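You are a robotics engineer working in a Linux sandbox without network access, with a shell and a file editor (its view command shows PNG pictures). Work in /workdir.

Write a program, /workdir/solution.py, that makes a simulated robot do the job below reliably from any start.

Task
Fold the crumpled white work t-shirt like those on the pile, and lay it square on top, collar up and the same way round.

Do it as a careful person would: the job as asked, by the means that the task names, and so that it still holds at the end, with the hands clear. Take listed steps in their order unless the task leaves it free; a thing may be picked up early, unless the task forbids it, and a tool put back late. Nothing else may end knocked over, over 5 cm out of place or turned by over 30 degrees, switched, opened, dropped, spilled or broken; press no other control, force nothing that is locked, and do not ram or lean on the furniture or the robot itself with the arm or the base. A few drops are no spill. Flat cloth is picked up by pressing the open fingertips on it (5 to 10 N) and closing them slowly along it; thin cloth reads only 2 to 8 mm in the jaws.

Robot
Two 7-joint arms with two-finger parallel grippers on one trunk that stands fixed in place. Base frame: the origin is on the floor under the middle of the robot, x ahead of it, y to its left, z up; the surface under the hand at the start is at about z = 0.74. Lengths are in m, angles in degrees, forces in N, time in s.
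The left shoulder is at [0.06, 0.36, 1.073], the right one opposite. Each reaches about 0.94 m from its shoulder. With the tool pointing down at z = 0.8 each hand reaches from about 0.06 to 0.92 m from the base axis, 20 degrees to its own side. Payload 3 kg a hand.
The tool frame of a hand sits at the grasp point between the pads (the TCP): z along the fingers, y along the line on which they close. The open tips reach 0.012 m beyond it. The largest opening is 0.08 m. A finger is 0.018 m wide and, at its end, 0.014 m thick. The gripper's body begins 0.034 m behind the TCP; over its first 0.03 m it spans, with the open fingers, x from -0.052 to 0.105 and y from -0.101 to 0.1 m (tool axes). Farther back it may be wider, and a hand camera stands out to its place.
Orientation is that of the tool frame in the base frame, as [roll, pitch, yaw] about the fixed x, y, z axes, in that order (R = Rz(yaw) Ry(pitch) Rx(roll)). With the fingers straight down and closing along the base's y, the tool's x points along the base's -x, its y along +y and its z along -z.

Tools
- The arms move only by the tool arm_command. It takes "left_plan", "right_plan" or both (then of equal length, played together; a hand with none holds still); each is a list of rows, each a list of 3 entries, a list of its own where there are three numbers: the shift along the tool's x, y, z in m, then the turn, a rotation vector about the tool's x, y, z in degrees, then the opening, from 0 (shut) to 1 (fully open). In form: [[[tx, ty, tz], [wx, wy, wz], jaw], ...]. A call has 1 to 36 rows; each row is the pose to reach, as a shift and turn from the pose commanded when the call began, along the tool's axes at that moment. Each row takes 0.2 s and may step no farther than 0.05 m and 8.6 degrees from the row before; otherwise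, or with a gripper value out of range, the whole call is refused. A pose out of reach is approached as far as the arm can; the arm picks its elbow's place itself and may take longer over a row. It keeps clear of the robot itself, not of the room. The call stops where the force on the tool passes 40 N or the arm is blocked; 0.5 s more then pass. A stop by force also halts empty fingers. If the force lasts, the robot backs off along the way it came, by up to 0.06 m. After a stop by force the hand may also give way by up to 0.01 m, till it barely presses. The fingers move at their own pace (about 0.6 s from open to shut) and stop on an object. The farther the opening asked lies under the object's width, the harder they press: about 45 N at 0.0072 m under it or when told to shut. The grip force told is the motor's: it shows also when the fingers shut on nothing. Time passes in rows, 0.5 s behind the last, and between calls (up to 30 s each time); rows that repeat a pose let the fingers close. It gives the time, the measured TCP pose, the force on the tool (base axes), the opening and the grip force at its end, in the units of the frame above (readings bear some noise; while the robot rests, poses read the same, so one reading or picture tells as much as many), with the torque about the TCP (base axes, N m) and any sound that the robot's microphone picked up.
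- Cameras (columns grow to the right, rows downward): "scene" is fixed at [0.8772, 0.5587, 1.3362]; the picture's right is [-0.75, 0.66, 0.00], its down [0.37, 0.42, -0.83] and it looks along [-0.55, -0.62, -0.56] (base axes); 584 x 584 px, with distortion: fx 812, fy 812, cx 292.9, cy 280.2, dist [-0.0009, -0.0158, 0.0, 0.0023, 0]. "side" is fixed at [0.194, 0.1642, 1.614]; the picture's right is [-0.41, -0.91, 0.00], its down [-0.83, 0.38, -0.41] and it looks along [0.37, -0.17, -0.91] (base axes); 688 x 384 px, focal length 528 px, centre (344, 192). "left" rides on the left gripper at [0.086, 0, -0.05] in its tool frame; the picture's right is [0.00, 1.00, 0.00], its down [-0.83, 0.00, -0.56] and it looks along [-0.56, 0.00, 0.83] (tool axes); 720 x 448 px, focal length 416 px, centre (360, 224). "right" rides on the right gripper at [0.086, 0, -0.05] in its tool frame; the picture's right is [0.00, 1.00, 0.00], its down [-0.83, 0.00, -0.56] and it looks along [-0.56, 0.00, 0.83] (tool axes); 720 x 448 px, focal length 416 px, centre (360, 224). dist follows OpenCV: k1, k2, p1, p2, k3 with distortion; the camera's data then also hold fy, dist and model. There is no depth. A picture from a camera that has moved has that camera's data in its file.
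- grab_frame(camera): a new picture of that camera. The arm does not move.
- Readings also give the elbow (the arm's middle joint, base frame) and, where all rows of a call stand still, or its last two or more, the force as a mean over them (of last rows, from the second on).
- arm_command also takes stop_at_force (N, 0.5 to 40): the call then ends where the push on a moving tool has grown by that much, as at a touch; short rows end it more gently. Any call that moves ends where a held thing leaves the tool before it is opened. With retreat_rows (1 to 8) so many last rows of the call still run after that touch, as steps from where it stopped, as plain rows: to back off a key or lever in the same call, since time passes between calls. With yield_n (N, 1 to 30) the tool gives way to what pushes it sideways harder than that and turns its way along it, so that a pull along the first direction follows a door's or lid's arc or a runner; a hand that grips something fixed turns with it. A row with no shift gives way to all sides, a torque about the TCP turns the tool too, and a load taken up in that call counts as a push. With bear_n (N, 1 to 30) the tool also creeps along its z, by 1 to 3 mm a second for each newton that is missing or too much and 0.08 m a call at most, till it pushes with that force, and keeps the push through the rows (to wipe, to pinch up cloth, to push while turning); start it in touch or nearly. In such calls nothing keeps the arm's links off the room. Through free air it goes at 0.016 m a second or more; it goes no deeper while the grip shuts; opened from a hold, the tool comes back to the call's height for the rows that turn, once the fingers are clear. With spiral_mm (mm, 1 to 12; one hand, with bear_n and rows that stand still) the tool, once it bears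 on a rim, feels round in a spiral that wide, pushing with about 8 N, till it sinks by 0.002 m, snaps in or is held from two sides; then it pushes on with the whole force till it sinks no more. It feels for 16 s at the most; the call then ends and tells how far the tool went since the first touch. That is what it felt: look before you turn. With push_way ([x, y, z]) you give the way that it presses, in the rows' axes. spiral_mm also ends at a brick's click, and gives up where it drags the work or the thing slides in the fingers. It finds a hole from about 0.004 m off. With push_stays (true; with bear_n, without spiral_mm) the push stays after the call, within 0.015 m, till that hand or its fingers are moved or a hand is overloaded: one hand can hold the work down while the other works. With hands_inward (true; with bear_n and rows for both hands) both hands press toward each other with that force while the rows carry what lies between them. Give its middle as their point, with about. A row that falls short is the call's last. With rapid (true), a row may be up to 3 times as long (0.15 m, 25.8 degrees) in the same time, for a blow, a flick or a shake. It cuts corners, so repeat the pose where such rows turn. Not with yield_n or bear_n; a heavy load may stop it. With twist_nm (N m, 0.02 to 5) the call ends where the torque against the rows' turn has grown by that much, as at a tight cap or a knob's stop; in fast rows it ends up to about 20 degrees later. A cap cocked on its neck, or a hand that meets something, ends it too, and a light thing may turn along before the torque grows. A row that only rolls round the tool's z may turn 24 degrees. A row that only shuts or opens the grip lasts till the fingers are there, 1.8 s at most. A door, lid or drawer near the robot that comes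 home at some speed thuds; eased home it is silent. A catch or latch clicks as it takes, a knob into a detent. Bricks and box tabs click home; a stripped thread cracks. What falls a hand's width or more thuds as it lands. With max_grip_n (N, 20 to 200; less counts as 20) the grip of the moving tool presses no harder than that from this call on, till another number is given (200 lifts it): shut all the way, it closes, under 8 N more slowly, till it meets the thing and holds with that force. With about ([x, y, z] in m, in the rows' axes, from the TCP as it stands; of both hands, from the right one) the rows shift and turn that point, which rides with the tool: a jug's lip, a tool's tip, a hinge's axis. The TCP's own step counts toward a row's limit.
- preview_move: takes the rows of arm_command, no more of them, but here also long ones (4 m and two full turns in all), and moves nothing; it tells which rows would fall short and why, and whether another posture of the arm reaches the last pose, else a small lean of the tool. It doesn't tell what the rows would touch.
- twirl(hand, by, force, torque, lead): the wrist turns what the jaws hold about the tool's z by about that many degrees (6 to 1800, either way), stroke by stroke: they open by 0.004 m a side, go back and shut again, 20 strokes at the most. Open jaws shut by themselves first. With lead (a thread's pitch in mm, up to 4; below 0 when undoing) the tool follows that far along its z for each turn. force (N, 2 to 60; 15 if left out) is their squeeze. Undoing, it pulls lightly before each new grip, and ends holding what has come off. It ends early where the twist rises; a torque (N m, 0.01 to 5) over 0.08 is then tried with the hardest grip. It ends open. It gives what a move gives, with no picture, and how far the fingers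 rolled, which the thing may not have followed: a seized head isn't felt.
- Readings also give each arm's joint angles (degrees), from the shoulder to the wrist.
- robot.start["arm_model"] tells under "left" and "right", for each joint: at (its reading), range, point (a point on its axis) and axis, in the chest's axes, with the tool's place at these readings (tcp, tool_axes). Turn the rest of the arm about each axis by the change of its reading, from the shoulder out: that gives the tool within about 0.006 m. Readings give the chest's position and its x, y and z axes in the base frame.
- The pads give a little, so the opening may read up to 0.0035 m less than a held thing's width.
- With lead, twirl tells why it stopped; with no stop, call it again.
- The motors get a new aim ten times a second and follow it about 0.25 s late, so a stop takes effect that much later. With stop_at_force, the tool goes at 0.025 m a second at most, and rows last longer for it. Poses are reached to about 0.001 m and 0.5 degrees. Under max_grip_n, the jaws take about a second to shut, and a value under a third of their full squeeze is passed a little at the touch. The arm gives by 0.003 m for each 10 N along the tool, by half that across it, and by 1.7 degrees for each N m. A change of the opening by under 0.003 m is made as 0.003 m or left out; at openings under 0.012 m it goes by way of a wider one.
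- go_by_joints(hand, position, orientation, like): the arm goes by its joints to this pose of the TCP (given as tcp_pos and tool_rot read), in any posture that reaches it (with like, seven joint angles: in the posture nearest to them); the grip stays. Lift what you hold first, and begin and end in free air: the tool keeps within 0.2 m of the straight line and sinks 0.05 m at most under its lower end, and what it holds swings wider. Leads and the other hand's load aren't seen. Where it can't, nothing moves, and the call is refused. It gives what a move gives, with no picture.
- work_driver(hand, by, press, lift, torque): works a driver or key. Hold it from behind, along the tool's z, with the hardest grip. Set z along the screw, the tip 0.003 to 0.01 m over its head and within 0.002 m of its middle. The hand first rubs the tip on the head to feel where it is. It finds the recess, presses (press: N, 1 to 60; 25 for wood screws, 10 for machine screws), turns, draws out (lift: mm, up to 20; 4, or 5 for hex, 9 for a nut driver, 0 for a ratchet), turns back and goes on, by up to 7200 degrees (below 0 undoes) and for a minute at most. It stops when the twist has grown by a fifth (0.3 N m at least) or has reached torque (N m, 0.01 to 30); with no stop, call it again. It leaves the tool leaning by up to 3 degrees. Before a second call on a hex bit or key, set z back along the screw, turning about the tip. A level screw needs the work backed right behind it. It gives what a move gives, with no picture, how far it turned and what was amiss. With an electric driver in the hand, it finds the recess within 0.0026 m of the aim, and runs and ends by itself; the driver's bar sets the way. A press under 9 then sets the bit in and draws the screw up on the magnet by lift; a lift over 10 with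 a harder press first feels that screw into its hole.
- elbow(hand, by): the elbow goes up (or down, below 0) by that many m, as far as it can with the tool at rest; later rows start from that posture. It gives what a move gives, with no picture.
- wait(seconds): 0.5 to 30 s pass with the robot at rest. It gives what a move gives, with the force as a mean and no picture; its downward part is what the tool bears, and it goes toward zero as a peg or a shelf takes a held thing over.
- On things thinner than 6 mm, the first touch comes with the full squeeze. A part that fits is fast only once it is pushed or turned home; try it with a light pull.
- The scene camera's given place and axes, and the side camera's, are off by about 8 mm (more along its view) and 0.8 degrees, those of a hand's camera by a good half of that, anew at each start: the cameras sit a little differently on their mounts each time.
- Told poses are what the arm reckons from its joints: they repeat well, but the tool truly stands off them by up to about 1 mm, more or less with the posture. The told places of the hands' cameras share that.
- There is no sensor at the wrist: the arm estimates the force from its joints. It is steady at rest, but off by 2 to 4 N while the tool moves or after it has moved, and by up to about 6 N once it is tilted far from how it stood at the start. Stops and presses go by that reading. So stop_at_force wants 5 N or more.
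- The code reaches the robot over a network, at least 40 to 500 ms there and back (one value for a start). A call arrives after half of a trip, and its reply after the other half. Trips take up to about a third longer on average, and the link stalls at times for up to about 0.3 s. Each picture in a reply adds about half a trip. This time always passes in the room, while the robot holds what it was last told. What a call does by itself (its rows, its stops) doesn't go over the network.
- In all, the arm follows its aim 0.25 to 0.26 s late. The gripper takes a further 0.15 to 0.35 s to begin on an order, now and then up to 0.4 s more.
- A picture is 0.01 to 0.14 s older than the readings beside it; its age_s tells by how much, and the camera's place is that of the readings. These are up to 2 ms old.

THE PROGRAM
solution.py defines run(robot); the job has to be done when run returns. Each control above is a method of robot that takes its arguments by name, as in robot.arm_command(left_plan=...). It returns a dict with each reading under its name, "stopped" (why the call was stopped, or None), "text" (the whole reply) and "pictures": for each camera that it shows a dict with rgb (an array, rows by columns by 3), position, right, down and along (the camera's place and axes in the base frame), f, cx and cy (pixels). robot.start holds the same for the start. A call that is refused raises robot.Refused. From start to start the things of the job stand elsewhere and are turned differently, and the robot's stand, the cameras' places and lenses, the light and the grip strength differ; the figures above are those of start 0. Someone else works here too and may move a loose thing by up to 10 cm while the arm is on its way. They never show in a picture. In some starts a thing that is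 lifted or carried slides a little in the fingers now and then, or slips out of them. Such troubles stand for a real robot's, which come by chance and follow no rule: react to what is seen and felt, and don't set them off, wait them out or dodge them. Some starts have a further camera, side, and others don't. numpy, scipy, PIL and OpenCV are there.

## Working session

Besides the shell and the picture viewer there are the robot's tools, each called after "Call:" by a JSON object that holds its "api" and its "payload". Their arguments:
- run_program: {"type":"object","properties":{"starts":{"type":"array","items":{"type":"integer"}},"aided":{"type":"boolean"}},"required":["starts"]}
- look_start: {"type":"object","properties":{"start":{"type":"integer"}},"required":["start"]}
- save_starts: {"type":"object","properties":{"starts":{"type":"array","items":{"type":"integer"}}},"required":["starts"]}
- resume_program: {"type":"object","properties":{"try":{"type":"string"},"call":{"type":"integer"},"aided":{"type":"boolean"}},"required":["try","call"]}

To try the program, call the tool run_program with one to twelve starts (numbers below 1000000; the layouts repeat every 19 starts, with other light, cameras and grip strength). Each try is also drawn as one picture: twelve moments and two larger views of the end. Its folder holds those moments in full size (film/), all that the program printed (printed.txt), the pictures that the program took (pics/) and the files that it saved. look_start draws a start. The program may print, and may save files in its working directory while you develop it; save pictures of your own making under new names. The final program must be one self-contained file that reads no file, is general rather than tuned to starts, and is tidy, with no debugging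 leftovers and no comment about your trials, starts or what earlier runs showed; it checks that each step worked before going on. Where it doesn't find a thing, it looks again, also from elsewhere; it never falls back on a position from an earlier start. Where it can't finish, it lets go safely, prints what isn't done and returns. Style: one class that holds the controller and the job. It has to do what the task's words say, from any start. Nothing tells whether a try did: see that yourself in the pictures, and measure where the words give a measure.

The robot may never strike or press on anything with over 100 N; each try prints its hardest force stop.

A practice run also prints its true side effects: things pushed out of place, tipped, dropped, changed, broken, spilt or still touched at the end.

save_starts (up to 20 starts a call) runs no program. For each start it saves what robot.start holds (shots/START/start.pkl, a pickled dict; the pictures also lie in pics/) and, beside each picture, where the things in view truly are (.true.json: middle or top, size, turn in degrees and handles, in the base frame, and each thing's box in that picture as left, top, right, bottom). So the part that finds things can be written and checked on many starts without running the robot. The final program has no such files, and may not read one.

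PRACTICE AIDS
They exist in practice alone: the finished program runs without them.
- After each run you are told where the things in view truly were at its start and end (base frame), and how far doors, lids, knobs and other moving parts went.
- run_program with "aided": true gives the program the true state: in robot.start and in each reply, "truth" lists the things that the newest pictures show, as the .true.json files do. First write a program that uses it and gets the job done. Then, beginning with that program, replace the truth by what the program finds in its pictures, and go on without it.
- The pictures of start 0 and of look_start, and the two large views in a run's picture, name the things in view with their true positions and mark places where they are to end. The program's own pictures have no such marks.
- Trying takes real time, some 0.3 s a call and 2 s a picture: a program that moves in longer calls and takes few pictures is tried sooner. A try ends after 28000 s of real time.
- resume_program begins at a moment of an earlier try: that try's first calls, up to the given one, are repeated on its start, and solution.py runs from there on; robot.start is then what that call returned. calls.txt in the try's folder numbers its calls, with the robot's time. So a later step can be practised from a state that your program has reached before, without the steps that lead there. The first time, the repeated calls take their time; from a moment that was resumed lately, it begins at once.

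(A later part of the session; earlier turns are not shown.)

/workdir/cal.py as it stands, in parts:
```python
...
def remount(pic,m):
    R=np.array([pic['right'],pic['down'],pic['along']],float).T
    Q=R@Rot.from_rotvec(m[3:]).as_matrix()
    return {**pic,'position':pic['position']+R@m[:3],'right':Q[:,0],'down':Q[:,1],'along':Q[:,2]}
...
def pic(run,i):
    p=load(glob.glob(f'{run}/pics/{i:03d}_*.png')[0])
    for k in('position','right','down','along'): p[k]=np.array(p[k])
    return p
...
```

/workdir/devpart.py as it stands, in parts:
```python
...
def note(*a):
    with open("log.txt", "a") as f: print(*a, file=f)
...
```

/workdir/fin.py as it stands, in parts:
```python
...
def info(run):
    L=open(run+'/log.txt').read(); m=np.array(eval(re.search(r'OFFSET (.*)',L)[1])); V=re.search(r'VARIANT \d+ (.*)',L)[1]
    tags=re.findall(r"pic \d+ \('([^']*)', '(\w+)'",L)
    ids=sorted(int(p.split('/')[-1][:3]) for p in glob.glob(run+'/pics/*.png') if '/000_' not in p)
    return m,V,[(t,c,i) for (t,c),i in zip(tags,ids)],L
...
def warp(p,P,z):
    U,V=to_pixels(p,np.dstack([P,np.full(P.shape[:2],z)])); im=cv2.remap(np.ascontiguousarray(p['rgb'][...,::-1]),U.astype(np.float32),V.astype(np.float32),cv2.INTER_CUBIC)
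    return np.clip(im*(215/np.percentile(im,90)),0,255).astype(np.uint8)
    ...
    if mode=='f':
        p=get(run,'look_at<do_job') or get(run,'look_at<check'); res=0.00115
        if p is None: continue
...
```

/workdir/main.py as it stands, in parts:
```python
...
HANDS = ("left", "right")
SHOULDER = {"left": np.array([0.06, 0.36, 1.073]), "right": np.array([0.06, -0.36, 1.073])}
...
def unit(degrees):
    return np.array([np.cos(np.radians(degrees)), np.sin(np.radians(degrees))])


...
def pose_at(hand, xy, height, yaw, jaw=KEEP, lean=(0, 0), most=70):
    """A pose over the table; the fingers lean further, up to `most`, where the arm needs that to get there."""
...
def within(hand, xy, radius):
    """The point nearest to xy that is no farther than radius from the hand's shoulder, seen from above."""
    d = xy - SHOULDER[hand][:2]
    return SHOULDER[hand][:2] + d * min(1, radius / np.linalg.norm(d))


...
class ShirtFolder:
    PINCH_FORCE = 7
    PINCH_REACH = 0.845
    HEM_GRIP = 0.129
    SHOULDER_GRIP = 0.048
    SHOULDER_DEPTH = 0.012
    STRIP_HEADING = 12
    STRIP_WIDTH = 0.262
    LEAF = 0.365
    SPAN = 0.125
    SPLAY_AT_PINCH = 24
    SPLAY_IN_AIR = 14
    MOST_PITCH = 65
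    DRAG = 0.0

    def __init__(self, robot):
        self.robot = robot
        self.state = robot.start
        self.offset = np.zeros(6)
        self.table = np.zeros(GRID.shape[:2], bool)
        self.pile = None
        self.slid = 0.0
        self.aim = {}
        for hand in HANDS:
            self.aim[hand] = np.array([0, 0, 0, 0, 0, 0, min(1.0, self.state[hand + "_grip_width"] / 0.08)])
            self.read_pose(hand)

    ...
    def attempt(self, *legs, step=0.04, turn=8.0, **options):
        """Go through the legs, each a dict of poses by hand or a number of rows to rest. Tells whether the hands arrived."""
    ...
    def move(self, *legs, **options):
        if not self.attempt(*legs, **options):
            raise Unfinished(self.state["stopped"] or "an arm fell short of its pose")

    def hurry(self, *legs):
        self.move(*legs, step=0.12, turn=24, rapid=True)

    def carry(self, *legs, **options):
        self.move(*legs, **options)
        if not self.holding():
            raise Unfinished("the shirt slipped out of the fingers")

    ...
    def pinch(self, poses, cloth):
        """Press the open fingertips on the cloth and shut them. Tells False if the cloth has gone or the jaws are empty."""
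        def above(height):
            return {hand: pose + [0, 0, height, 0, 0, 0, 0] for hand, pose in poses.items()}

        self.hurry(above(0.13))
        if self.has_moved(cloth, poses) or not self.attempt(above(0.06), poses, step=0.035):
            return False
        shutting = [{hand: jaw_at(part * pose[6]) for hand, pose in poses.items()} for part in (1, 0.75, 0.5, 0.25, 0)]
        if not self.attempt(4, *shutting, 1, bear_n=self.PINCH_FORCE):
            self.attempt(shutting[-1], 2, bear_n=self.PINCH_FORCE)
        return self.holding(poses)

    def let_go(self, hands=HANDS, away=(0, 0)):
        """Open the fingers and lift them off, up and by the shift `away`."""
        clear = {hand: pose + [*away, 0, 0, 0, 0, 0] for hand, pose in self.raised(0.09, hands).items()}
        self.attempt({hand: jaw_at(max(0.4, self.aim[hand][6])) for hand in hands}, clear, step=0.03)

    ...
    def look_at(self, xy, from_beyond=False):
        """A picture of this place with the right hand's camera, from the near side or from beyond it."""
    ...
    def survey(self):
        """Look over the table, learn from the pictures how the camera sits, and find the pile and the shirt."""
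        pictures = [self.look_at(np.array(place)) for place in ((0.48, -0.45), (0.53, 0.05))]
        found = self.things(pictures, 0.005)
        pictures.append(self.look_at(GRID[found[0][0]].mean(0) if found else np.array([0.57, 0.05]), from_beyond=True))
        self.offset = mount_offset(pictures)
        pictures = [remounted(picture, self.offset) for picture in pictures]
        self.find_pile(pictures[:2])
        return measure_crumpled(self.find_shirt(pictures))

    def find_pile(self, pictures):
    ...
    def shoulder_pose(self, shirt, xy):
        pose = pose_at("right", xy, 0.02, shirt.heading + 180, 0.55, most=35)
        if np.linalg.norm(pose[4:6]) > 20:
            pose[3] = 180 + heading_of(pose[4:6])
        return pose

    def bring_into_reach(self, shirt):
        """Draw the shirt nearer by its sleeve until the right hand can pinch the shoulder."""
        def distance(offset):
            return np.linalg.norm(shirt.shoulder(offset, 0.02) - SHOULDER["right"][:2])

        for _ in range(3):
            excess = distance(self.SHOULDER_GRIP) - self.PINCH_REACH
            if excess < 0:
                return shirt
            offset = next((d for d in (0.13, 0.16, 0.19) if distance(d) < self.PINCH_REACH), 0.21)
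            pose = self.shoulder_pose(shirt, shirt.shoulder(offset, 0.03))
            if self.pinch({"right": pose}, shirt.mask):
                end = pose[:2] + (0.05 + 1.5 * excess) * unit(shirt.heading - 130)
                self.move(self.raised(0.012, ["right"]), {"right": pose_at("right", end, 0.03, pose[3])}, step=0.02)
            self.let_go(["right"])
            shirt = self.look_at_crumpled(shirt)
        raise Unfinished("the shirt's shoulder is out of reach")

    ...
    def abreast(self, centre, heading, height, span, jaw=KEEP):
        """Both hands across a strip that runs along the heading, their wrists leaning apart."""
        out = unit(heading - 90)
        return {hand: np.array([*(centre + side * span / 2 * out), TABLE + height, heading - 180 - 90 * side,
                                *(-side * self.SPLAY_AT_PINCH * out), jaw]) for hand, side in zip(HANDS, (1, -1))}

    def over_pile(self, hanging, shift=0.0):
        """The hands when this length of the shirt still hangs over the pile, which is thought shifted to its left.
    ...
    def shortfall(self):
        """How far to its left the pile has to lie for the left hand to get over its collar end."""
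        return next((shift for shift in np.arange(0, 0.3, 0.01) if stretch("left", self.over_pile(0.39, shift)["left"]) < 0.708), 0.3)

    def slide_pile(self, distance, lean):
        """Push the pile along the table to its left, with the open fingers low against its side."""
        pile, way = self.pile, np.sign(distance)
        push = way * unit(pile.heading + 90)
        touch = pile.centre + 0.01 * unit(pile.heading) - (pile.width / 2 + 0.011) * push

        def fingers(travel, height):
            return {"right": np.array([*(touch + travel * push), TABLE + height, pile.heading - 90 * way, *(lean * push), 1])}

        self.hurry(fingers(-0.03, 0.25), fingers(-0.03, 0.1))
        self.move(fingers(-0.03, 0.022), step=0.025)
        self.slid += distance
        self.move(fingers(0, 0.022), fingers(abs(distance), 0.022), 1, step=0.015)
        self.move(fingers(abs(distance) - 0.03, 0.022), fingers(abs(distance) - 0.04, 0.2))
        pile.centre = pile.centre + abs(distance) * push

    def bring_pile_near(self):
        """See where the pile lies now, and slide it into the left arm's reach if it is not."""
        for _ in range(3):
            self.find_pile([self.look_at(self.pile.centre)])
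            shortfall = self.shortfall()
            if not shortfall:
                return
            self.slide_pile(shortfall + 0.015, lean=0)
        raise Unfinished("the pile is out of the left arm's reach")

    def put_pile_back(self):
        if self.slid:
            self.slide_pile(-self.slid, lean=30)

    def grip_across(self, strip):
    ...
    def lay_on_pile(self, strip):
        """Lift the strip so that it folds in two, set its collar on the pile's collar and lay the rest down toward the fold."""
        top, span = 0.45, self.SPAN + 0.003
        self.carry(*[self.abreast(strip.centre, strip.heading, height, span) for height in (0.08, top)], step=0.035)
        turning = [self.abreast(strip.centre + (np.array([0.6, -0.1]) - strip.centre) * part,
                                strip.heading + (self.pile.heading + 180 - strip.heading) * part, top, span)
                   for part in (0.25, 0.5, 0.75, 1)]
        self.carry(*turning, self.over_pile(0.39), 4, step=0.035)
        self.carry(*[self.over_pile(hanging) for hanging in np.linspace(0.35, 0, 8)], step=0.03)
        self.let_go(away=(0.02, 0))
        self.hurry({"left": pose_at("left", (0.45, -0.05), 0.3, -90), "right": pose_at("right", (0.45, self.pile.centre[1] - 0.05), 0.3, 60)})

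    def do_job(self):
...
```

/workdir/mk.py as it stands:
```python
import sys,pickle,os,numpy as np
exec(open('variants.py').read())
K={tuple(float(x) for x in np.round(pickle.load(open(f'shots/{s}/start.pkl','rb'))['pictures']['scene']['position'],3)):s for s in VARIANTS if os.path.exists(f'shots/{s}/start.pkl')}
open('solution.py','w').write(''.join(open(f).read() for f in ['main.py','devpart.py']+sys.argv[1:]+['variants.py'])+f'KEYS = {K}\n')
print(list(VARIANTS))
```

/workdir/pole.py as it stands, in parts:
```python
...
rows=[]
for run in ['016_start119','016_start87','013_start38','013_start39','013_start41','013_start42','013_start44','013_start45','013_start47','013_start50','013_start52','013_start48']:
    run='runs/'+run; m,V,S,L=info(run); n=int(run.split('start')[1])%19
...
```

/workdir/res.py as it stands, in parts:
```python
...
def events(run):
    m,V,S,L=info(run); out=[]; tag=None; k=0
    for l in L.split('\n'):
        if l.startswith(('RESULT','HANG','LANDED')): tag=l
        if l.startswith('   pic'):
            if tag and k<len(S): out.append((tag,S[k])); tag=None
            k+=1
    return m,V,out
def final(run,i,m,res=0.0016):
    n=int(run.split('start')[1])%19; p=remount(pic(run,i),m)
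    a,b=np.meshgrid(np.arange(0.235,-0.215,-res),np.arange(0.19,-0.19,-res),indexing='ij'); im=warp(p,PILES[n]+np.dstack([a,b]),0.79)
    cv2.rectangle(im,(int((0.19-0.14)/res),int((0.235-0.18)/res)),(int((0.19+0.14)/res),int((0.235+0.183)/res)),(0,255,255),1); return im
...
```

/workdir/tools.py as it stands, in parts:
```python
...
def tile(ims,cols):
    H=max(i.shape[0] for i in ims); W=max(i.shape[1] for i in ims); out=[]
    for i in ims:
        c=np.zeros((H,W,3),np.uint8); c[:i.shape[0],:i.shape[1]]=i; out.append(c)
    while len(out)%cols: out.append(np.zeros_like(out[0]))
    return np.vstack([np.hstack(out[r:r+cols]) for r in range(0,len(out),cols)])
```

```bash
cd /workdir; cat > sh.py <<'E'
import sys,re,numpy as np,cv2,tools
from fin import *
import main as M
ims=[]
for r in sys.argv[1:]:
    run='runs/'+r; m,V,S,L=info(run); i=[i for t,c,i in S if 'has_moved' in t and c=='right'][0]
    p=remount(pic(run,i),m); h=float(re.search(r'SHIRT \[.*?\] (\S+)',L)[1])
    g=[l for l in L.split('\n') if 'pinch<grip_side' in l]; c=np.array(eval(re.search(r'\| r (\[.*?\])',g[2])[1]))[:2]
    res=0.0005; u=M.unit(h); v=M.unit(h+90)
    a,b=np.meshgrid(np.arange(0.05,-0.09,-res),np.arange(0.09,-0.08,-res),indexing='ij'); im=warp(p,c+a[...,None]*u+b[...,None]*v,0.752)
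    px=lambda a,b:(int((0.09-b)/res),int((0.05-a)/res))
    for s in(-1,1): cv2.rectangle(im,px(.009,s*.022),px(-.009,s*.036),(0,0,255),1)
    cv2.putText(im,r+' '+re.findall(r'w=[\d.]+ g=[\d.]+',g[2])[1],(3,12),0,0.45,(0,0,255),1); ims.append(im)
cv2.imwrite('v/o.jpg',tools.tile(ims,4),[1,88])
E
python sh.py 018_start{12,5,3,11,0,4,6,13}
```

```text
(no output)
```

View /workdir/v/o.jpg

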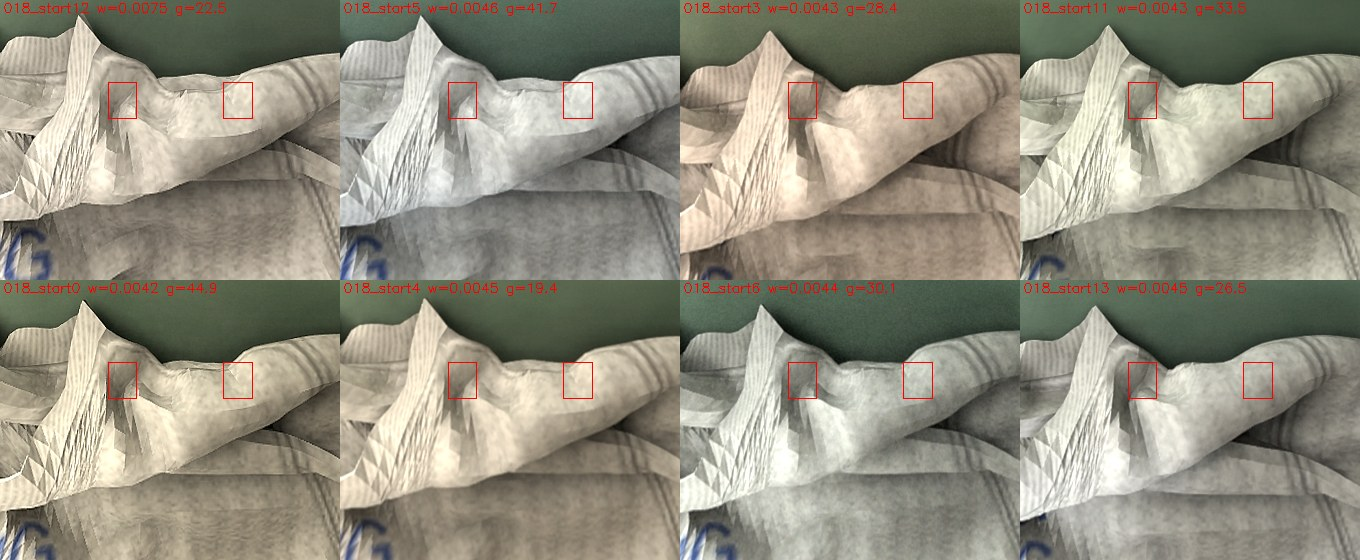

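```bash
cd /workdir; python - <<'E'
from fin import *
import res
ims=[]
for r in ['017_start16','017_start4','016_start176','016_start119','016_start157','015_start176','015_start157','013_start50','013_start38','015_start119']:
    run='runs/'+r; m,V,S,L=info(run); n=int(r.split('start')[1])%19
    if r.startswith('016'):
        E=[e for e in res.events(run)[2] if e[0].startswith('RESULT')]
        if not E: continue
        im=res.final(run,E[0][1][2],m,0.0014)
    else:
        s=[i for t,c,i in S if 'look_at<do_job' in t or 'look_at<check' in t]
        if not s: continue
        im=res.final(run,s[-1],m,0.0014)
    cv2.putText(im,r,(3,12),0,0.45,(0,0,255),1); ims.append(im)
cv2.imwrite('v/o.jpg',tools.tile(ims,5),[1,88])
E
```

```text
(no output)
```

View /workdir/v/o.jpg

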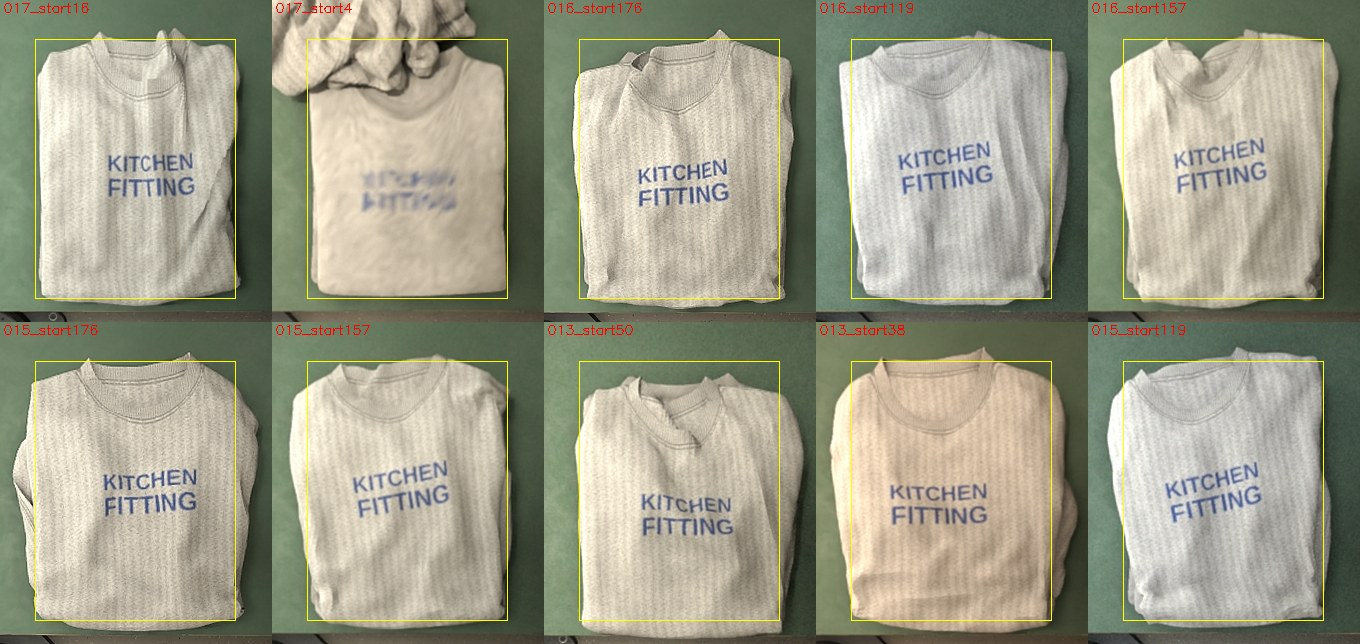

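```bash
cd /workdir; cp main.py dev/main_018.py; python - <<'E'
s=open('main.py').read()
def rep(a,b):
    global s
    assert s.count(a)==1,a
    s=s.replace(a,b)
rep("PINCH_REACH = 0.845","PINCH_REACH = 0.878\n    REACH_SLACK = 0.006")
rep("SHOULDER_DEPTH = 0.012","SHOULDER_DEPTH = 0.005")
rep("SPAN = 0.125","SPAN = 0.115"); rep("SPLAY_IN_AIR = 14","SPLAY_IN_AIR = 16"); rep("DRAG = 0.0","DRAG = 0.03")
rep('''pose = pose_at("right", xy, 0.02, shirt.heading + 180, 0.55, most=35)''','''pose = pose_at("right", within("right", xy, self.PINCH_REACH), 0.02, shirt.heading + 180, 0.55, most=39)''')
rep("shirt.shoulder(offset, 0.02) - SHOULDER","shirt.shoulder(offset, self.SHOULDER_DEPTH) - SHOULDER")
rep("if excess < 0:","if excess < self.REACH_SLACK:")
rep("(0.05 + 1.5 * excess)","(0.07 + 1.5 * excess)")
rep('''        self.move(fingers(-0.03, 0.022), step=0.025)
        self.slid += distance
        self.move(fingers(0, 0.022), fingers(abs(distance), 0.022), 1, step=0.015)
        self.move(fingers(abs(distance) - 0.03, 0.022), fingers(abs(distance) - 0.04, 0.2))
        pile.centre = pile.centre + abs(distance) * push
''','''        self.move(fingers(-0.03, 0.019), step=0.025)
        self.attempt(fingers(abs(distance), 0.019), 1, step=0.015)
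        travel = (self.aim["right"][:2] - touch) @ push
        pile.centre = pile.centre + max(travel, 0) * push
        self.move(fingers(travel - 0.03, 0.019), fingers(travel - 0.04, 0.2))
''')
rep("        self.slid = 0.0\n","        self.pile_home = None\n")
rep("        self.find_pile(pictures[:2])\n","        self.find_pile(pictures[:2])\n")
rep('''            shortfall = self.shortfall()
            if not shortfall:
                return
''','''            shortfall = self.shortfall()
            if not shortfall:
                return
            if self.pile_home is None:
                self.pile_home = self.pile.centre
''')
rep('''        if self.slid:
            self.slide_pile(-self.slid, lean=30)
''','''        for _ in range(3):
            if self.pile_home is None:
                return
            distance = (self.pile_home - self.pile.centre) @ unit(self.pile.heading + 90)
            if distance > -0.012:
                return
            self.slide_pile(distance, lean=14)
''')
rep('''        self.carry(*turning, self.over_pile(0.39), 4, step=0.035)
        self.carry(''','''        self.carry(*turning, self.over_pile(0.39), 4, step=0.035)
        self.lay_down()

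    def lay_down(self):
        self.carry(''')
rep('''        if self.slid:
            self.put_pile_back()''','''        self.extra()
        if self.pile_home is not None:
            self.put_pile_back()''')
open('main.py','w').write(s)
E
cat > exp021.py <<'E'

class Exp(Dev):
    AGAIN = None
    def extra(self):
        if self.AGAIN is None: return
        p = self.pile; self.SPLAY_IN_AIR = self.AGAIN
        place = p.centre - (p.length / 2 - 0.03) * unit(p.heading)
        poses = self.abreast(place, p.heading + 180, 0.068, self.SPAN, 0.8)
        for h, y in zip(HANDS, (-90, 90)): poses[h][3] = p.heading + y
        self.hurry({"left": pose_at("left", (0.45, -0.05), 0.3, -90), "right": pose_at("right", (0.45, p.centre[1] - 0.05), 0.3, 60)})
        if not self.pinch(poses, np.zeros(self.table.shape, bool)): note("NOGRIP"); self.let_go(); return
        self.carry(*[self.over_pile(hanging) for hanging in np.linspace(0.05, 0.39, 8)], 4, step=0.03)
        self.lay_down()
        self.look_at(p.centre)
Dev = Exp
E
python - <<'E'
import pickle,os
print([s for s in range(400) if os.path.exists(f'/workdir/shots/{s}/start.pkl')])
E
cat > variants.py <<'E'
A = dict(AGAIN=16); B = dict(AGAIN=22)
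VARIANTS = {5: A, 100: B, 119: A, 12: B, 16: A, 9: dict(REACH_SLACK=.03), 8: B, 1: A, 10: B, 14: A, 18: B, 28: dict(REACH_SLACK=.0)}
E
python mk.py exp021.py; sed -n 1,200p mock2.py | head -30 | cut -c1-200; python mock2.py 5 12 9 1 18 2>&1 | cut -c1-200 | tail -20
```

```text
[0, 1, 2, 3, 4, 5, 6, 7, 8, 9, 10, 11, 12, 13, 14, 15, 16, 17, 18, 62, 68, 81, 87, 100, 106, 119, 138, 157, 176, 195, 214]
[5, 100, 119, 12, 16, 9, 8, 1, 10, 14, 18, 28]
import sys,importlib.util,numpy as np,json,glob,cv2,os
from scipy.spatial.transform import Rotation as Rot
import mock,kin,gap
from cal import pic,remount
spec=importlib.util.spec_from_file_location('sol','/workdir/solution.py'); m=importlib.util.module_from_spec(spec); spec.loader.exec_module(m)
m.note=(lambda *a:print('  ',*a) if a and (str(a[0])[:5] in('VARIA','PILE','STRIP','Trace','PACKE','EDGE','HANGI','MOVED','  Fil','Unfin') or 'FAIL' in str(a[0]) or 'Error' in str(a[0]) or 'Unfinished
REF=np.array([[0.347,0.364],[0.322,-0.059],[0.681,-0.191],[0.73,0.374]])
def sprite(run,i,h,test):
    p=remount(pic(f'runs/{run}',i),np.load(f'dev/m_{run}.npy')); v=m.top_view(p,h)
    b=[b for b in m.blobs_of(m.shaped(v.seen&~v.green&(m.GRID[...,0]>test[2]),cv2.MORPH_OPEN,0.01),0.02) if b[int((test[0]-0.1)/0.002),int((test[1]+1)/0.002)]][0]
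    return v.rgb,b
SH=sprite('012_start19',4,0.005,(0.5,0.1,0.275)); PI=sprite('012_start19',2,0.025,(0.469,-0.394,0.275)); ST=sprite('012_start20',23,0.005,(0.6,0.15,0.375))
rng=np.random.default_rng(0); TEX=cv2.GaussianBlur(rng.normal(0,1,m.GRID.shape[:2]).astype(np.float32),(0,0),2)*25
def put(W,spr,src,dst,deg):
    R=Rot.from_euler('z',-deg,degrees=True).as_matrix()[:2,:2]; Q=(m.GRID-dst)@R.T+src
    i,j=((Q[...,0]-0.1)/0.002).astype(np.float32),((Q[...,1]+1)/0.002).astype(np.float32)
    k=cv2.remap(spr[1].astype(np.uint8),j,i,cv2.INTER_NEAREST)>0; W[k]=cv2.remap(spr[0],j,i,cv2.INTER_LINEAR)[k]
class M2(mock.Mock):
    def __init__(s,n,pile=None):
        super().__init__(n); s.pile=np.array(m.PILES[n%19] if pile is None else pile)
        t=[t for t in sum([json.load(open(f))['things'] for f in glob.glob(f'shots/{n}/pics/*.true.json')],[]) if 'work' in t['name']][0]
        c=np.array(t['own_corners'])[:,:2]; A=REF-REF.mean(0); B=c-c.mean(0)
        s.shirt=[SH,REF.mean(0),c.mean(0),np.degrees(np.arctan2((A[:,0]*B[:,1]-A[:,1]*B[:,0]).sum(),(A*B).sum()))]; s.held=None; s.mingap=9; s.home=s.pile.copy(); s.npic=0
    def arm_command(s,**k):
        before={h:s.p[h][0][:2].copy() for h in s.p}
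        opening=[h for h in s.p if k.get(h+'_plan') and k[h+'_plan'][0][2]>0.2 and s.st[h+'_grip_width']<0.01 and s.p[h][0][2]<0.83]
        r=super().arm_command(**k); r['stopped']=None; r['text']=''
        for h in s.p:
            r[h+'_joint angles']=s.q[h].tolist()
            if r[h+'_grip_width']<0.005: r[h+'_grip_width']=0.007
   VARIANT 1 {'AGAIN': 16}
   STRIP [0.5877, 0.2968] 100.5 0.265 0.692
   PILE [0.5605, -0.4949] 0.5 0.346 0.268
   pushed to [ 0.569 -0.274]
   PILE [0.5605, -0.2748] 0.6 0.346 0.268
   release {'left': [0.418, -0.217], 'right': [0.419, -0.335]}
   release {'left': [0.418, -0.217], 'right': [0.419, -0.335]}
   pushed to [ 0.569 -0.501]
   time 105 pics 16 gap 0.384
START 18
   PILE [0.4108, -0.4451] 0.5 0.342 0.267
   VARIANT 18 {'AGAIN': 22}
   STRIP [0.5876, 0.1909] 100.6 0.265 0.693
   PILE [0.4105, -0.4448] 0.5 0.346 0.268
   pushed to [ 0.419 -0.393]
   PILE [0.4105, -0.3948] 0.6 0.346 0.268
   release {'left': [0.268, -0.337], 'right': [0.269, -0.456]}
   release {'left': [0.268, -0.337], 'right': [0.269, -0.456]}
   pushed to [ 0.419 -0.451]
   time 97 pics 15 gap 0.220
```

Call:
{"api": "save_starts", "payload": {"starts": [28]}}

```text
shots/28: start.pkl, pics/000_scene.true.json, pics/000_right.true.json, pics/000_left.true.json, pics/000_side.true.json
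```

```bash
cd /workdir; python mk.py exp021.py; python mock2.py 5 12 9 28 16 8 10 14 2>&1 | grep -vE "PILE|release|pushed|STRIP" | cut -c1-200 | tail -30
```

```text
[5, 100, 119, 12, 16, 9, 8, 1, 10, 14, 18, 28]
START 5
   VARIANT 5 {'AGAIN': 16}
   time 98 pics 15 gap 0.276
START 12
   VARIANT 12 {'AGAIN': 22}
   time 100 pics 15 gap 0.220
START 9
   VARIANT 9 {'REACH_SLACK': 0.03}
   time 76 pics 12 gap 0.402
START 28
   VARIANT 28 {'REACH_SLACK': 0.0}
   time 89 pics 15 gap 0.386
START 16
   VARIANT 16 {'AGAIN': 16}
   time 97 pics 15 gap 0.220
START 8
   VARIANT 8 {'AGAIN': 22}
   time 101 pics 15 gap 0.380
START 10
   VARIANT 10 {'AGAIN': 22}
   time 99 pics 15 gap 0.220
START 14
   VARIANT 14 {'AGAIN': 16}
   time 101 pics 15 gap 0.337
```

Call:
{"api": "run_program", "payload": {"starts": [5,100,119,12,16,9,8,1,10,14,18,28]}}

```text
start 5: the program ran to its end; ended at 143 s after 58 calls; force stops 0; side effects: none; picture: runs/022_start5/film.png
truly, at the start (base frame, m): white work t-shirt middle [0.554, 0.088, 0.752], its own corners (two of the hem, then the upper outer ends) [[0.28, 0.275, 0.742], [0.34, -0.145, 0.742], [0.718, -0.202, 0.757], [0.653, 0.361, 0.741]], the middle of its top edge [0.707, 0.097, 0.745], 55% lying open; folded white t-shirt middle [0.469, -0.444, 0.769], turned -89.0 degrees; folded white t-shirt middle [0.486, -0.439, 0.749], turned -91.0 degrees
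truly, at the end (base frame, m): white work t-shirt middle [0.453, -0.452, 0.794], its own corners (two of the hem, then the upper outer ends) [[0.557, -0.39, 0.791], [0.521, -0.467, 0.792], [0.573, -0.424, 0.791], [0.542, -0.375, 0.796]], the middle of its top edge [0.64, -0.439, 0.787], 28% lying open

start 100: the program ran to its end; ended at 156 s after 57 calls; force stops 0; side effects: none; picture: runs/022_start100/film.png
truly, at the start (base frame, m): white work t-shirt middle [0.555, 0.088, 0.752], its own corners (two of the hem, then the upper outer ends) [[0.28, 0.275, 0.742], [0.34, -0.145, 0.742], [0.718, -0.202, 0.757], [0.653, 0.361, 0.741]], the middle of its top edge [0.707, 0.097, 0.745], 55% lying open; folded white t-shirt middle [0.469, -0.444, 0.769], turned -89.0 degrees; folded white t-shirt middle [0.486, -0.439, 0.749], turned -91.0 degrees
truly, at the end (base frame, m): white work t-shirt middle [0.441, -0.457, 0.793], its own corners (two of the hem, then the upper outer ends) [[0.572, -0.44, 0.789], [0.571, -0.463, 0.787], [0.563, -0.405, 0.791], [0.502, -0.426, 0.789]], the middle of its top edge [0.623, -0.446, 0.787], 26% lying open

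start 119: the program ran to its end; ended at 139 s after 57 calls; force stops 0; side effects: none; picture: runs/022_start119/film.png
truly, at the start (base frame, m): white work t-shirt middle [0.555, 0.088, 0.752], its own corners (two of the hem, then the upper outer ends) [[0.28, 0.275, 0.742], [0.34, -0.145, 0.742], [0.718, -0.202, 0.757], [0.653, 0.361, 0.741]], the middle of its top edge [0.707, 0.097, 0.745], 55% lying open; folded white t-shirt middle [0.469, -0.444, 0.769], turned -89.0 degrees; folded white t-shirt middle [0.486, -0.439, 0.749], turned -91.0 degrees
truly, at the end (base frame, m): white work t-shirt middle [0.448, -0.458, 0.793], its own corners (two of the hem, then the upper outer ends) [[0.567, -0.416, 0.783], [0.528, -0.477, 0.787], [0.563, -0.449, 0.785], [0.531, -0.43, 0.796]], the middle of its top edge [0.646, -0.436, 0.781], 31% lying open

start 12: the program ran to its end; ended at 114 s after 46 calls; force stops 1, the hardest at 53 N; side effects: shirt pile was pushed out of place; picture: runs/022_start12/film.png
truly, at the start (base frame, m): white work t-shirt middle [0.514, 0.0, 0.752], its own corners (two of the hem, then the upper outer ends) [[0.236, 0.183, 0.742], [0.303, -0.236, 0.742], [0.682, -0.288, 0.757], [0.609, 0.274, 0.741]], the middle of its top edge [0.667, 0.011, 0.745], 55% lying open; folded white t-shirt middle [0.419, -0.544, 0.769], turned -89.0 degrees; folded white t-shirt middle [0.436, -0.539, 0.749], turned -91.0 degrees
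truly, at the end (base frame, m): white work t-shirt middle [0.406, -0.406, 0.793], its own corners (two of the hem, then the upper outer ends) [[0.514, -0.322, 0.782], [0.451, -0.43, 0.786], [0.559, -0.368, 0.788], [0.493, -0.379, 0.787]], the middle of its top edge [0.604, -0.382, 0.77], 29% lying open; folded white t-shirt middle [0.414, -0.397, 0.769], turned -87.0 degrees
imit at 53 N (the readings are from after the stop) (hand on the other arm); the commanded pose is now the measured one

start 16: the program ran to its end; ended at 109 s after 46 calls; force stops 1, the hardest at 40 N; side effects: none; picture: runs/022_start16/film.png
truly, at the start (base frame, m): white work t-shirt middle [0.532, 0.087, 0.752], its own corners (two of the hem, then the upper outer ends) [[0.263, 0.282, 0.742], [0.311, -0.14, 0.742], [0.687, -0.207, 0.757], [0.638, 0.357, 0.741]], the middle of its top edge [0.685, 0.092, 0.745], 55% lying open; folded white t-shirt middle [0.419, -0.444, 0.769], turned -89.0 degrees
truly, at the end (base frame, m): white work t-shirt middle [0.394, -0.413, 0.794], its own corners (two of the hem, then the upper outer ends) [[0.511, -0.369, 0.781], [0.506, -0.443, 0.784], [0.51, -0.373, 0.798], [0.473, -0.367, 0.789]], the middle of its top edge [0.587, -0.412, 0.781], 28% lying open; folded white t-shirt middle [0.416, -0.397, 0.769], turned -87.0 degrees; folded white t-shirt middle [0.43, -0.397, 0.749], turned -89.0 degrees
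imit at 40 N (the readings are from after the stop) (hand on the other arm); the commanded pose is now the measured one

start 9: the program ran to its end; ended at 111 s after 45 calls; force stops 0; side effects: none; picture: runs/022_start9/film.png
truly, at the start (base frame, m): white work t-shirt middle [0.695, 0.155, 0.752], its own corners (two of the hem, then the upper outer ends) [[0.432, 0.358, 0.742], [0.467, -0.065, 0.742], [0.841, -0.145, 0.757], [0.81, 0.421, 0.741]], the middle of its top edge [0.849, 0.154, 0.745], 55% lying open; folded white t-shirt middle [0.569, -0.394, 0.769], turned -89.0 degrees; folded white t-shirt middle [0.586, -0.389, 0.749], turned -91.0 degrees
truly, at the end (base frame, m): white work t-shirt middle [0.555, -0.406, 0.793], its own corners (two of the hem, then the upper outer ends) [[0.694, -0.32, 0.784], [0.67, -0.419, 0.784], [0.67, -0.38, 0.786], [0.631, -0.377, 0.793]], the middle of its top edge [0.736, -0.406, 0.781], 28% lying open

start 8: the program ran to its end; ended at 154 s after 60 calls; force stops 0; side effects: none; picture: runs/022_start8/film.png
truly, at the start (base frame, m): white work t-shirt middle [0.659, 0.081, 0.752], its own corners (two of the hem, then the upper outer ends) [[0.405, 0.296, 0.742], [0.422, -0.128, 0.742], [0.792, -0.224, 0.757], [0.785, 0.343, 0.741]], the middle of its top edge [0.812, 0.074, 0.745], 55% lying open; folded white t-shirt middle [0.569, -0.444, 0.769], turned -89.0 degrees; folded white t-shirt middle [0.586, -0.439, 0.749], turned -91.0 degrees
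truly, at the end (base frame, m): white work t-shirt middle [0.552, -0.455, 0.793], its own corners (two of the hem, then the upper outer ends) [[0.699, -0.415, 0.788], [0.681, -0.489, 0.788], [0.679, -0.422, 0.797], [0.625, -0.407, 0.788]], the middle of its top edge [0.727, -0.434, 0.781], 27% lying open

start 1: the program ran to its end; ended at 69 s after 31 calls; force stops 0; side effects: shirt pile was pushed out of place; picture: runs/022_start1/film.png
truly, at the start (base frame, m): white work t-shirt middle [0.666, 0.024, 0.752], its own corners (two of the hem, then the upper outer ends) [[0.43, 0.258, 0.742], [0.412, -0.166, 0.742], [0.774, -0.291, 0.757], [0.813, 0.274, 0.741]], the middle of its top edge [0.819, 0.005, 0.745], 55% lying open; folded white t-shirt middle [0.569, -0.494, 0.769], turned -89.0 degrees; folded white t-shirt middle [0.586, -0.489, 0.749], turned -91.0 degrees
truly, at the end (base frame, m): white work t-shirt middle [0.584, 0.251, 0.748], its own corners (two of the hem, then the upper outer ends) [[0.555, 0.631, 0.742], [0.495, 0.573, 0.742], [0.712, 0.062, 0.748], [0.531, 0.112, 0.741]], the middle of its top edge [0.667, -0.031, 0.742], 47% lying open
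)
<run_path>.Unfinished: stopped in row 7 (right hand): the arm was blocked; the commanded pose is now the measured one

start 10: the program ran to its end; ended at 108 s after 46 calls; force stops 1, the hardest at 40 N; side effects: shirt pile was pushed out of place; picture: runs/022_start10/film.png
truly, at the start (base frame, m): white work t-shirt middle [0.537, 0.046, 0.752], its own corners (two of the hem, then the upper outer ends) [[0.305, 0.285, 0.742], [0.28, -0.139, 0.742], [0.639, -0.27, 0.757], [0.688, 0.294, 0.741]], the middle of its top edge [0.689, 0.025, 0.745], 55% lying open; folded white t-shirt middle [0.419, -0.494, 0.769], turned -89.0 degrees; folded white t-shirt middle [0.436, -0.489, 0.749], turned -91.0 degrees
truly, at the end (base frame, m): white work t-shirt middle [0.401, -0.403, 0.794], its own corners (two of the hem, then the upper outer ends) [[0.554, -0.341, 0.787], [0.502, -0.434, 0.788], [0.508, -0.329, 0.809], [0.49, -0.435, 0.793]], the middle of its top edge [0.579, -0.373, 0.781], 26% lying open; folded white t-shirt middle [0.417, -0.399, 0.769], turned -88.0 degrees; folded white t-shirt middle [0.432, -0.399, 0.749], turned -89.0 degrees
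imit at 40 N (the readings are from after the stop) (hand on the other arm); the commanded pose is now the measured one

start 14: the program ran to its end; ended at 147 s after 58 calls; force stops 0; side effects: none; picture: runs/022_start14/film.png
truly, at the start (base frame, m): white work t-shirt middle [0.606, 0.049, 0.752], its own corners (two of the hem, then the upper outer ends) [[0.354, 0.265, 0.742], [0.367, -0.159, 0.742], [0.736, -0.258, 0.757], [0.735, 0.309, 0.741]], the middle of its top edge [0.76, 0.041, 0.746], 54% lying open; folded white t-shirt middle [0.519, -0.494, 0.769], turned -89.0 degrees; folded white t-shirt middle [0.536, -0.489, 0.749], turned -91.0 degrees
truly, at the end (base frame, m): white work t-shirt middle [0.509, -0.507, 0.792], its own corners (two of the hem, then the upper outer ends) [[0.664, -0.434, 0.783], [0.62, -0.515, 0.786], [0.631, -0.464, 0.8], [0.597, -0.507, 0.794]], the middle of its top edge [0.676, -0.48, 0.781], 27% lying open

start 18: the program ran to its end; ended at 112 s after 46 calls; force stops 1, the hardest at 40 N; side effects: none; picture: runs/022_start18/film.png
truly, at the start (base frame, m): white work t-shirt middle [0.508, 0.079, 0.752], its own corners (two of the hem, then the upper outer ends) [[0.273, 0.315, 0.742], [0.252, -0.109, 0.742], [0.612, -0.238, 0.757], [0.657, 0.327, 0.741]], the middle of its top edge [0.66, 0.058, 0.746], 55% lying open; folded white t-shirt middle [0.419, -0.444, 0.769], turned -89.0 degrees; folded white t-shirt middle [0.436, -0.439, 0.749], turned -91.0 degrees
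truly, at the end (base frame, m): white work t-shirt middle [0.401, -0.412, 0.793], its own corners (two of the hem, then the upper outer ends) [[0.536, -0.351, 0.805], [0.516, -0.447, 0.793], [0.532, -0.38, 0.787], [0.492, -0.395, 0.784]], the middle of its top edge [0.58, -0.382, 0.781], 27% lying open; folded white t-shirt middle [0.417, -0.4, 0.769], turned -88.0 degrees; folded white t-shirt middle [0.431, -0.401, 0.749], turned -90.0 degrees
imit at 40 N (the readings are from after the stop) (hand on the other arm); the commanded pose is now the measured one

start 28: the program ran to its end; ended at 121 s after 55 calls; force stops 0; side effects: none; picture: runs/022_start28/film.png
truly, at the start (base frame, m): white work t-shirt middle [0.695, 0.155, 0.752], its own corners (two of the hem, then the upper outer ends) [[0.432, 0.358, 0.742], [0.467, -0.065, 0.742], [0.841, -0.144, 0.757], [0.81, 0.421, 0.741]], the middle of its top edge [0.849, 0.154, 0.745], 55% lying open; folded white t-shirt middle [0.569, -0.394, 0.769], turned -89.0 degrees; folded white t-shirt middle [0.586, -0.389, 0.749], turned -91.0 degrees
truly, at the end (base frame, m): white work t-shirt middle [0.555, -0.398, 0.794], its own corners (two of the hem, then the upper outer ends) [[0.698, -0.312, 0.802], [0.683, -0.431, 0.785], [0.664, -0.343, 0.8], [0.627, -0.392, 0.784]], the middle of its top edge [0.723, -0.358, 0.781], 27% lying open
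```

```bash
cd /workdir; cat > st.py <<'E'
import glob,re,sys,numpy as np
for run in sorted(glob.glob(f'runs/{sys.argv[1]}_*'),key=lambda r:int(r.split('start')[1])):
    L=open(run+'/log.txt').read().split('\n')
    g=[l for l in L if 'pinch<grip_side' in l and 'w=0.00' in l]; t=[l for l in L if 'lay_in_z' in l]; s=[l for l in L if l.startswith('STRIP')]; a=[l for l in L if 'pinch<grip_across' in l and 'w=0.0' in l]
    w0=lambda l:(1000*(np.array(re.findall(r'w=([\d.]+) g=([\d.]+)',l),float)@[1,6e-5])).round(1)
    if g and len(t)>1:
        P=[np.array(eval(x)) for x in re.findall(r'\| [lr] (\[.*?\])',t[1])]
        print(run[5:], w0(g[-1]), round(np.linalg.norm((P[0]-P[1])[:2]),3), s[0].split(']')[1] if s else '', w0(a[-1]) if a else '', 'MOVED'*('MOVED' in L))
    for l in L:
        if 'FAIL' in l: print('     ',re.sub(r'g=[\d.]+ |stopped in |the force on the tool ','',l)[:330])
E
python st.py 022; COLS=6 RES=0.0016 python fin2.py 022 'look_at<do_job|look_at<extra' 0,1 5 100 119 8 14 9; cp v/o.jpg v/a.jpg;  COLS=5 RES=0.0014 python fin2.py 022 'look_at<do_job' 0 12 16 10 18 28
```

```text
022_start1 [4.8 6.5] 0.634  100.0 0.254 0.697 [79.9 79.9] 
      [22.1] pinch<grip_side FAIL row 8 (right hand): the held thing left the tool; the comma | l [0.4235, -0.033, 0.757] F=[0.7, -0.4, 3.2] w=0.0111 q=[33, 33, 12, 127, -19, 21, -31] | r [0.8103, -0.1024, 0.7586] F=[0.0, 0.3, 2.7] w=0.01 q=[8, 73, 21, 50, -24, 57, -151]
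      [69.1] pinch<grip_across FAIL row 7 (right hand): the arm was blocked; the commanded pose | l [0.6186, 0.3609, 0.9453] F=[2.3, -1.8, 2.2] w=0.0799 q=[-135, -33, 127, 105, 27, 78, -172] | r [0.5288, 0.1924, 0.9703] F=[-0.5, -0.4, 0.8] w=0.0799 q=[49, 31, 3, 93, -16, 45, 54]
022_start5 [5.4 6.7] 0.603  103.0 0.261 0.677 [8.1 8.9] 
      [16.9] pinch<grip_side FAIL row 8 (right hand): the held thing left the tool; the comma | l [0.3283, -0.0181, 0.7566] F=[-0.4, 0.8, 3.0] w=0.0088 q=[40, 27, 10, 141, -21, 13, -11] | r [0.7107, -0.0053, 0.7594] F=[0.6, -2.3, 3.3] w=0.0098 q=[15, 62, 20, 72, -22, 50, -150]
022_start8 [4.8 6.8] 0.631  101.9 0.255 0.7 [9.4 7.6] 
      [115.9] pinch<extra FAIL row 8 (left hand): the held thing left the tool; the comman | l [0.4111, -0.2513, 0.8017] F=[0.4, -0.4, 2.0] w=0.0151 q=[22, 54, 37, 102, -45, 17, -4] | r [0.417, -0.3542, 0.8024] F=[-3.6, 1.0, 2.8] w=0.0155 q=[21, 10, -22, 155, 62, 32, -152]
022_start9 [5.1 6. ] 0.632  102.0 0.25 0.7 [7.6 8.8] 
022_start10 [5.4 5.5] 0.634  100.4 0.229 0.699 [8.  8.4] 
      [104.0] pinch<extra FAIL  | l [0.2592, -0.3532, 0.8382] F=[0.0, -0.2, -0.2] w=0.0635 q=[51, 47, 24, 97, -28, 18, 2] | r [0.2636, -0.4672, 0.8612] F=[-0.3, 1.1, -0.4] w=0.0637 q=[17, -48, -81, 174, -45, 51, -104]
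      [107.5] slide_pile<put_pile_back FAIL row 3 (right hand): passed its limit  | l [0.2634, -0.3493, 0.928] F=[0.4, 1.4, 1.2] w=0.0635 q=[46, 38, 30, 100, -24, 24, 0] | r [0.3206, -0.3807, 0.9646] F=[-1.6, -4.9, 1.7] w=0.0751 q=[42, -77, -63, 171, -52, 76, -62]
022_start12 [4.9 8.4] 0.612  104.3 0.238 0.656 [7.7 7.8] 
      [110.0] pinch<extra FAIL  | l [0.2599, -0.3499, 0.8385] F=[-0.2, 2.4, -1.5] w=0.064 q=[61, 44, 14, 100, -11, 14, -8] | r [0.2654, -0.4649, 0.8571] F=[-0.5, 0.4, 1.9] w=0.064 q=[19, -46, -82, 173, -44, 50, -105]
      [113.5] slide_pile<put_pile_back FAIL row 3 (right hand): passed its limit  | l [0.2666, -0.3438, 0.9284] F=[2.2, 3.7, 1.9] w=0.064 q=[57, 34, 18, 103, -8, 20, -9] | r [0.326, -0.3723, 0.9636] F=[0.6, -2.2, -1.5] w=0.075 q=[45, -76, -63, 170, -54, 76, -60]
022_start14 [4.8 6.1] 0.633  101.2 0.233 0.694 [8.7 8.6] 
      [111.5] pinch<extra FAIL row 8 (right hand): the held thing left the tool; the comma | l [0.3693, -0.2861, 0.8017] F=[1.2, 0.2, 1.7] w=0.0144 q=[30, 54, 34, 100, -45, 17, 0] | r [0.3723, -0.3894, 0.8021] F=[0.1, -0.5, 3.6] w=0.0144 q=[34, 8, -41, 161, 63, 33, -159]
022_start16 [5.8 6.7] 0.625  101.1 0.253 0.691 [8.6 9.6] 
      [105.1] pinch<extra FAIL  | l [0.2586, -0.3509, 0.8375] F=[-0.5, 1.5, 1.5] w=0.0641 q=[56, 46, 19, 99, -20, 15, -2] | r [0.2656, -0.466, 0.8628] F=[-2.4, 0.0, 1.7] w=0.0644 q=[18, -48, -81, 174, -44, 51, -104]
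      [108.6] slide_pile<put_pile_back FAIL row 3 (right hand): passed its limit  | l [0.265, -0.3468, 0.9275] F=[-0.7, 4.1, 2.3] w=0.0641 q=[51, 36, 24, 102, -17, 22, -4] | r [0.3225, -0.3778, 0.9658] F=[-3.9, -2.7, 0.0] w=0.0745 q=[42, -75, -62, 170, -51, 75, -62]
022_start18 [4.2 6.4] 0.634  101.4 0.237 0.696 [7.6 7.6] 
      [108.6] pinch<extra FAIL  | l [0.2608, -0.3522, 0.8367] F=[-1.4, -1.0, 2.0] w=0.064 q=[50, 48, 24, 97, -29, 17, 2] | r [0.2652, -0.4671, 0.8675] F=[0.2, 0.6, 0.9] w=0.064 q=[17, -51, -81, 174, -46, 54, -102]
      [112.0] slide_pile<put_pile_back FAIL row 3 (right hand): passed its limit  | l [0.268, -0.3477, 0.9262] F=[-0.9, -1.4, -0.7] w=0.064 q=[45, 38, 31, 101, -24, 23, -1] | r [0.324, -0.3801, 0.9688] F=[-1.3, -2.5, -0.7] w=0.0752 q=[40, -72, -60, 170, -49, 73, -63]
022_start28 [5.2 4.7] 0.633  98.9 0.26 0.725 [7.4 8.6] 
022_start100 [6.5 6.6] 0.62  101.0 0.263 0.689 [9.4 7.8] 
022_start119 [4.2 5.8] 0.631  102.2 0.269 0.685 [9.  8.7] 
```

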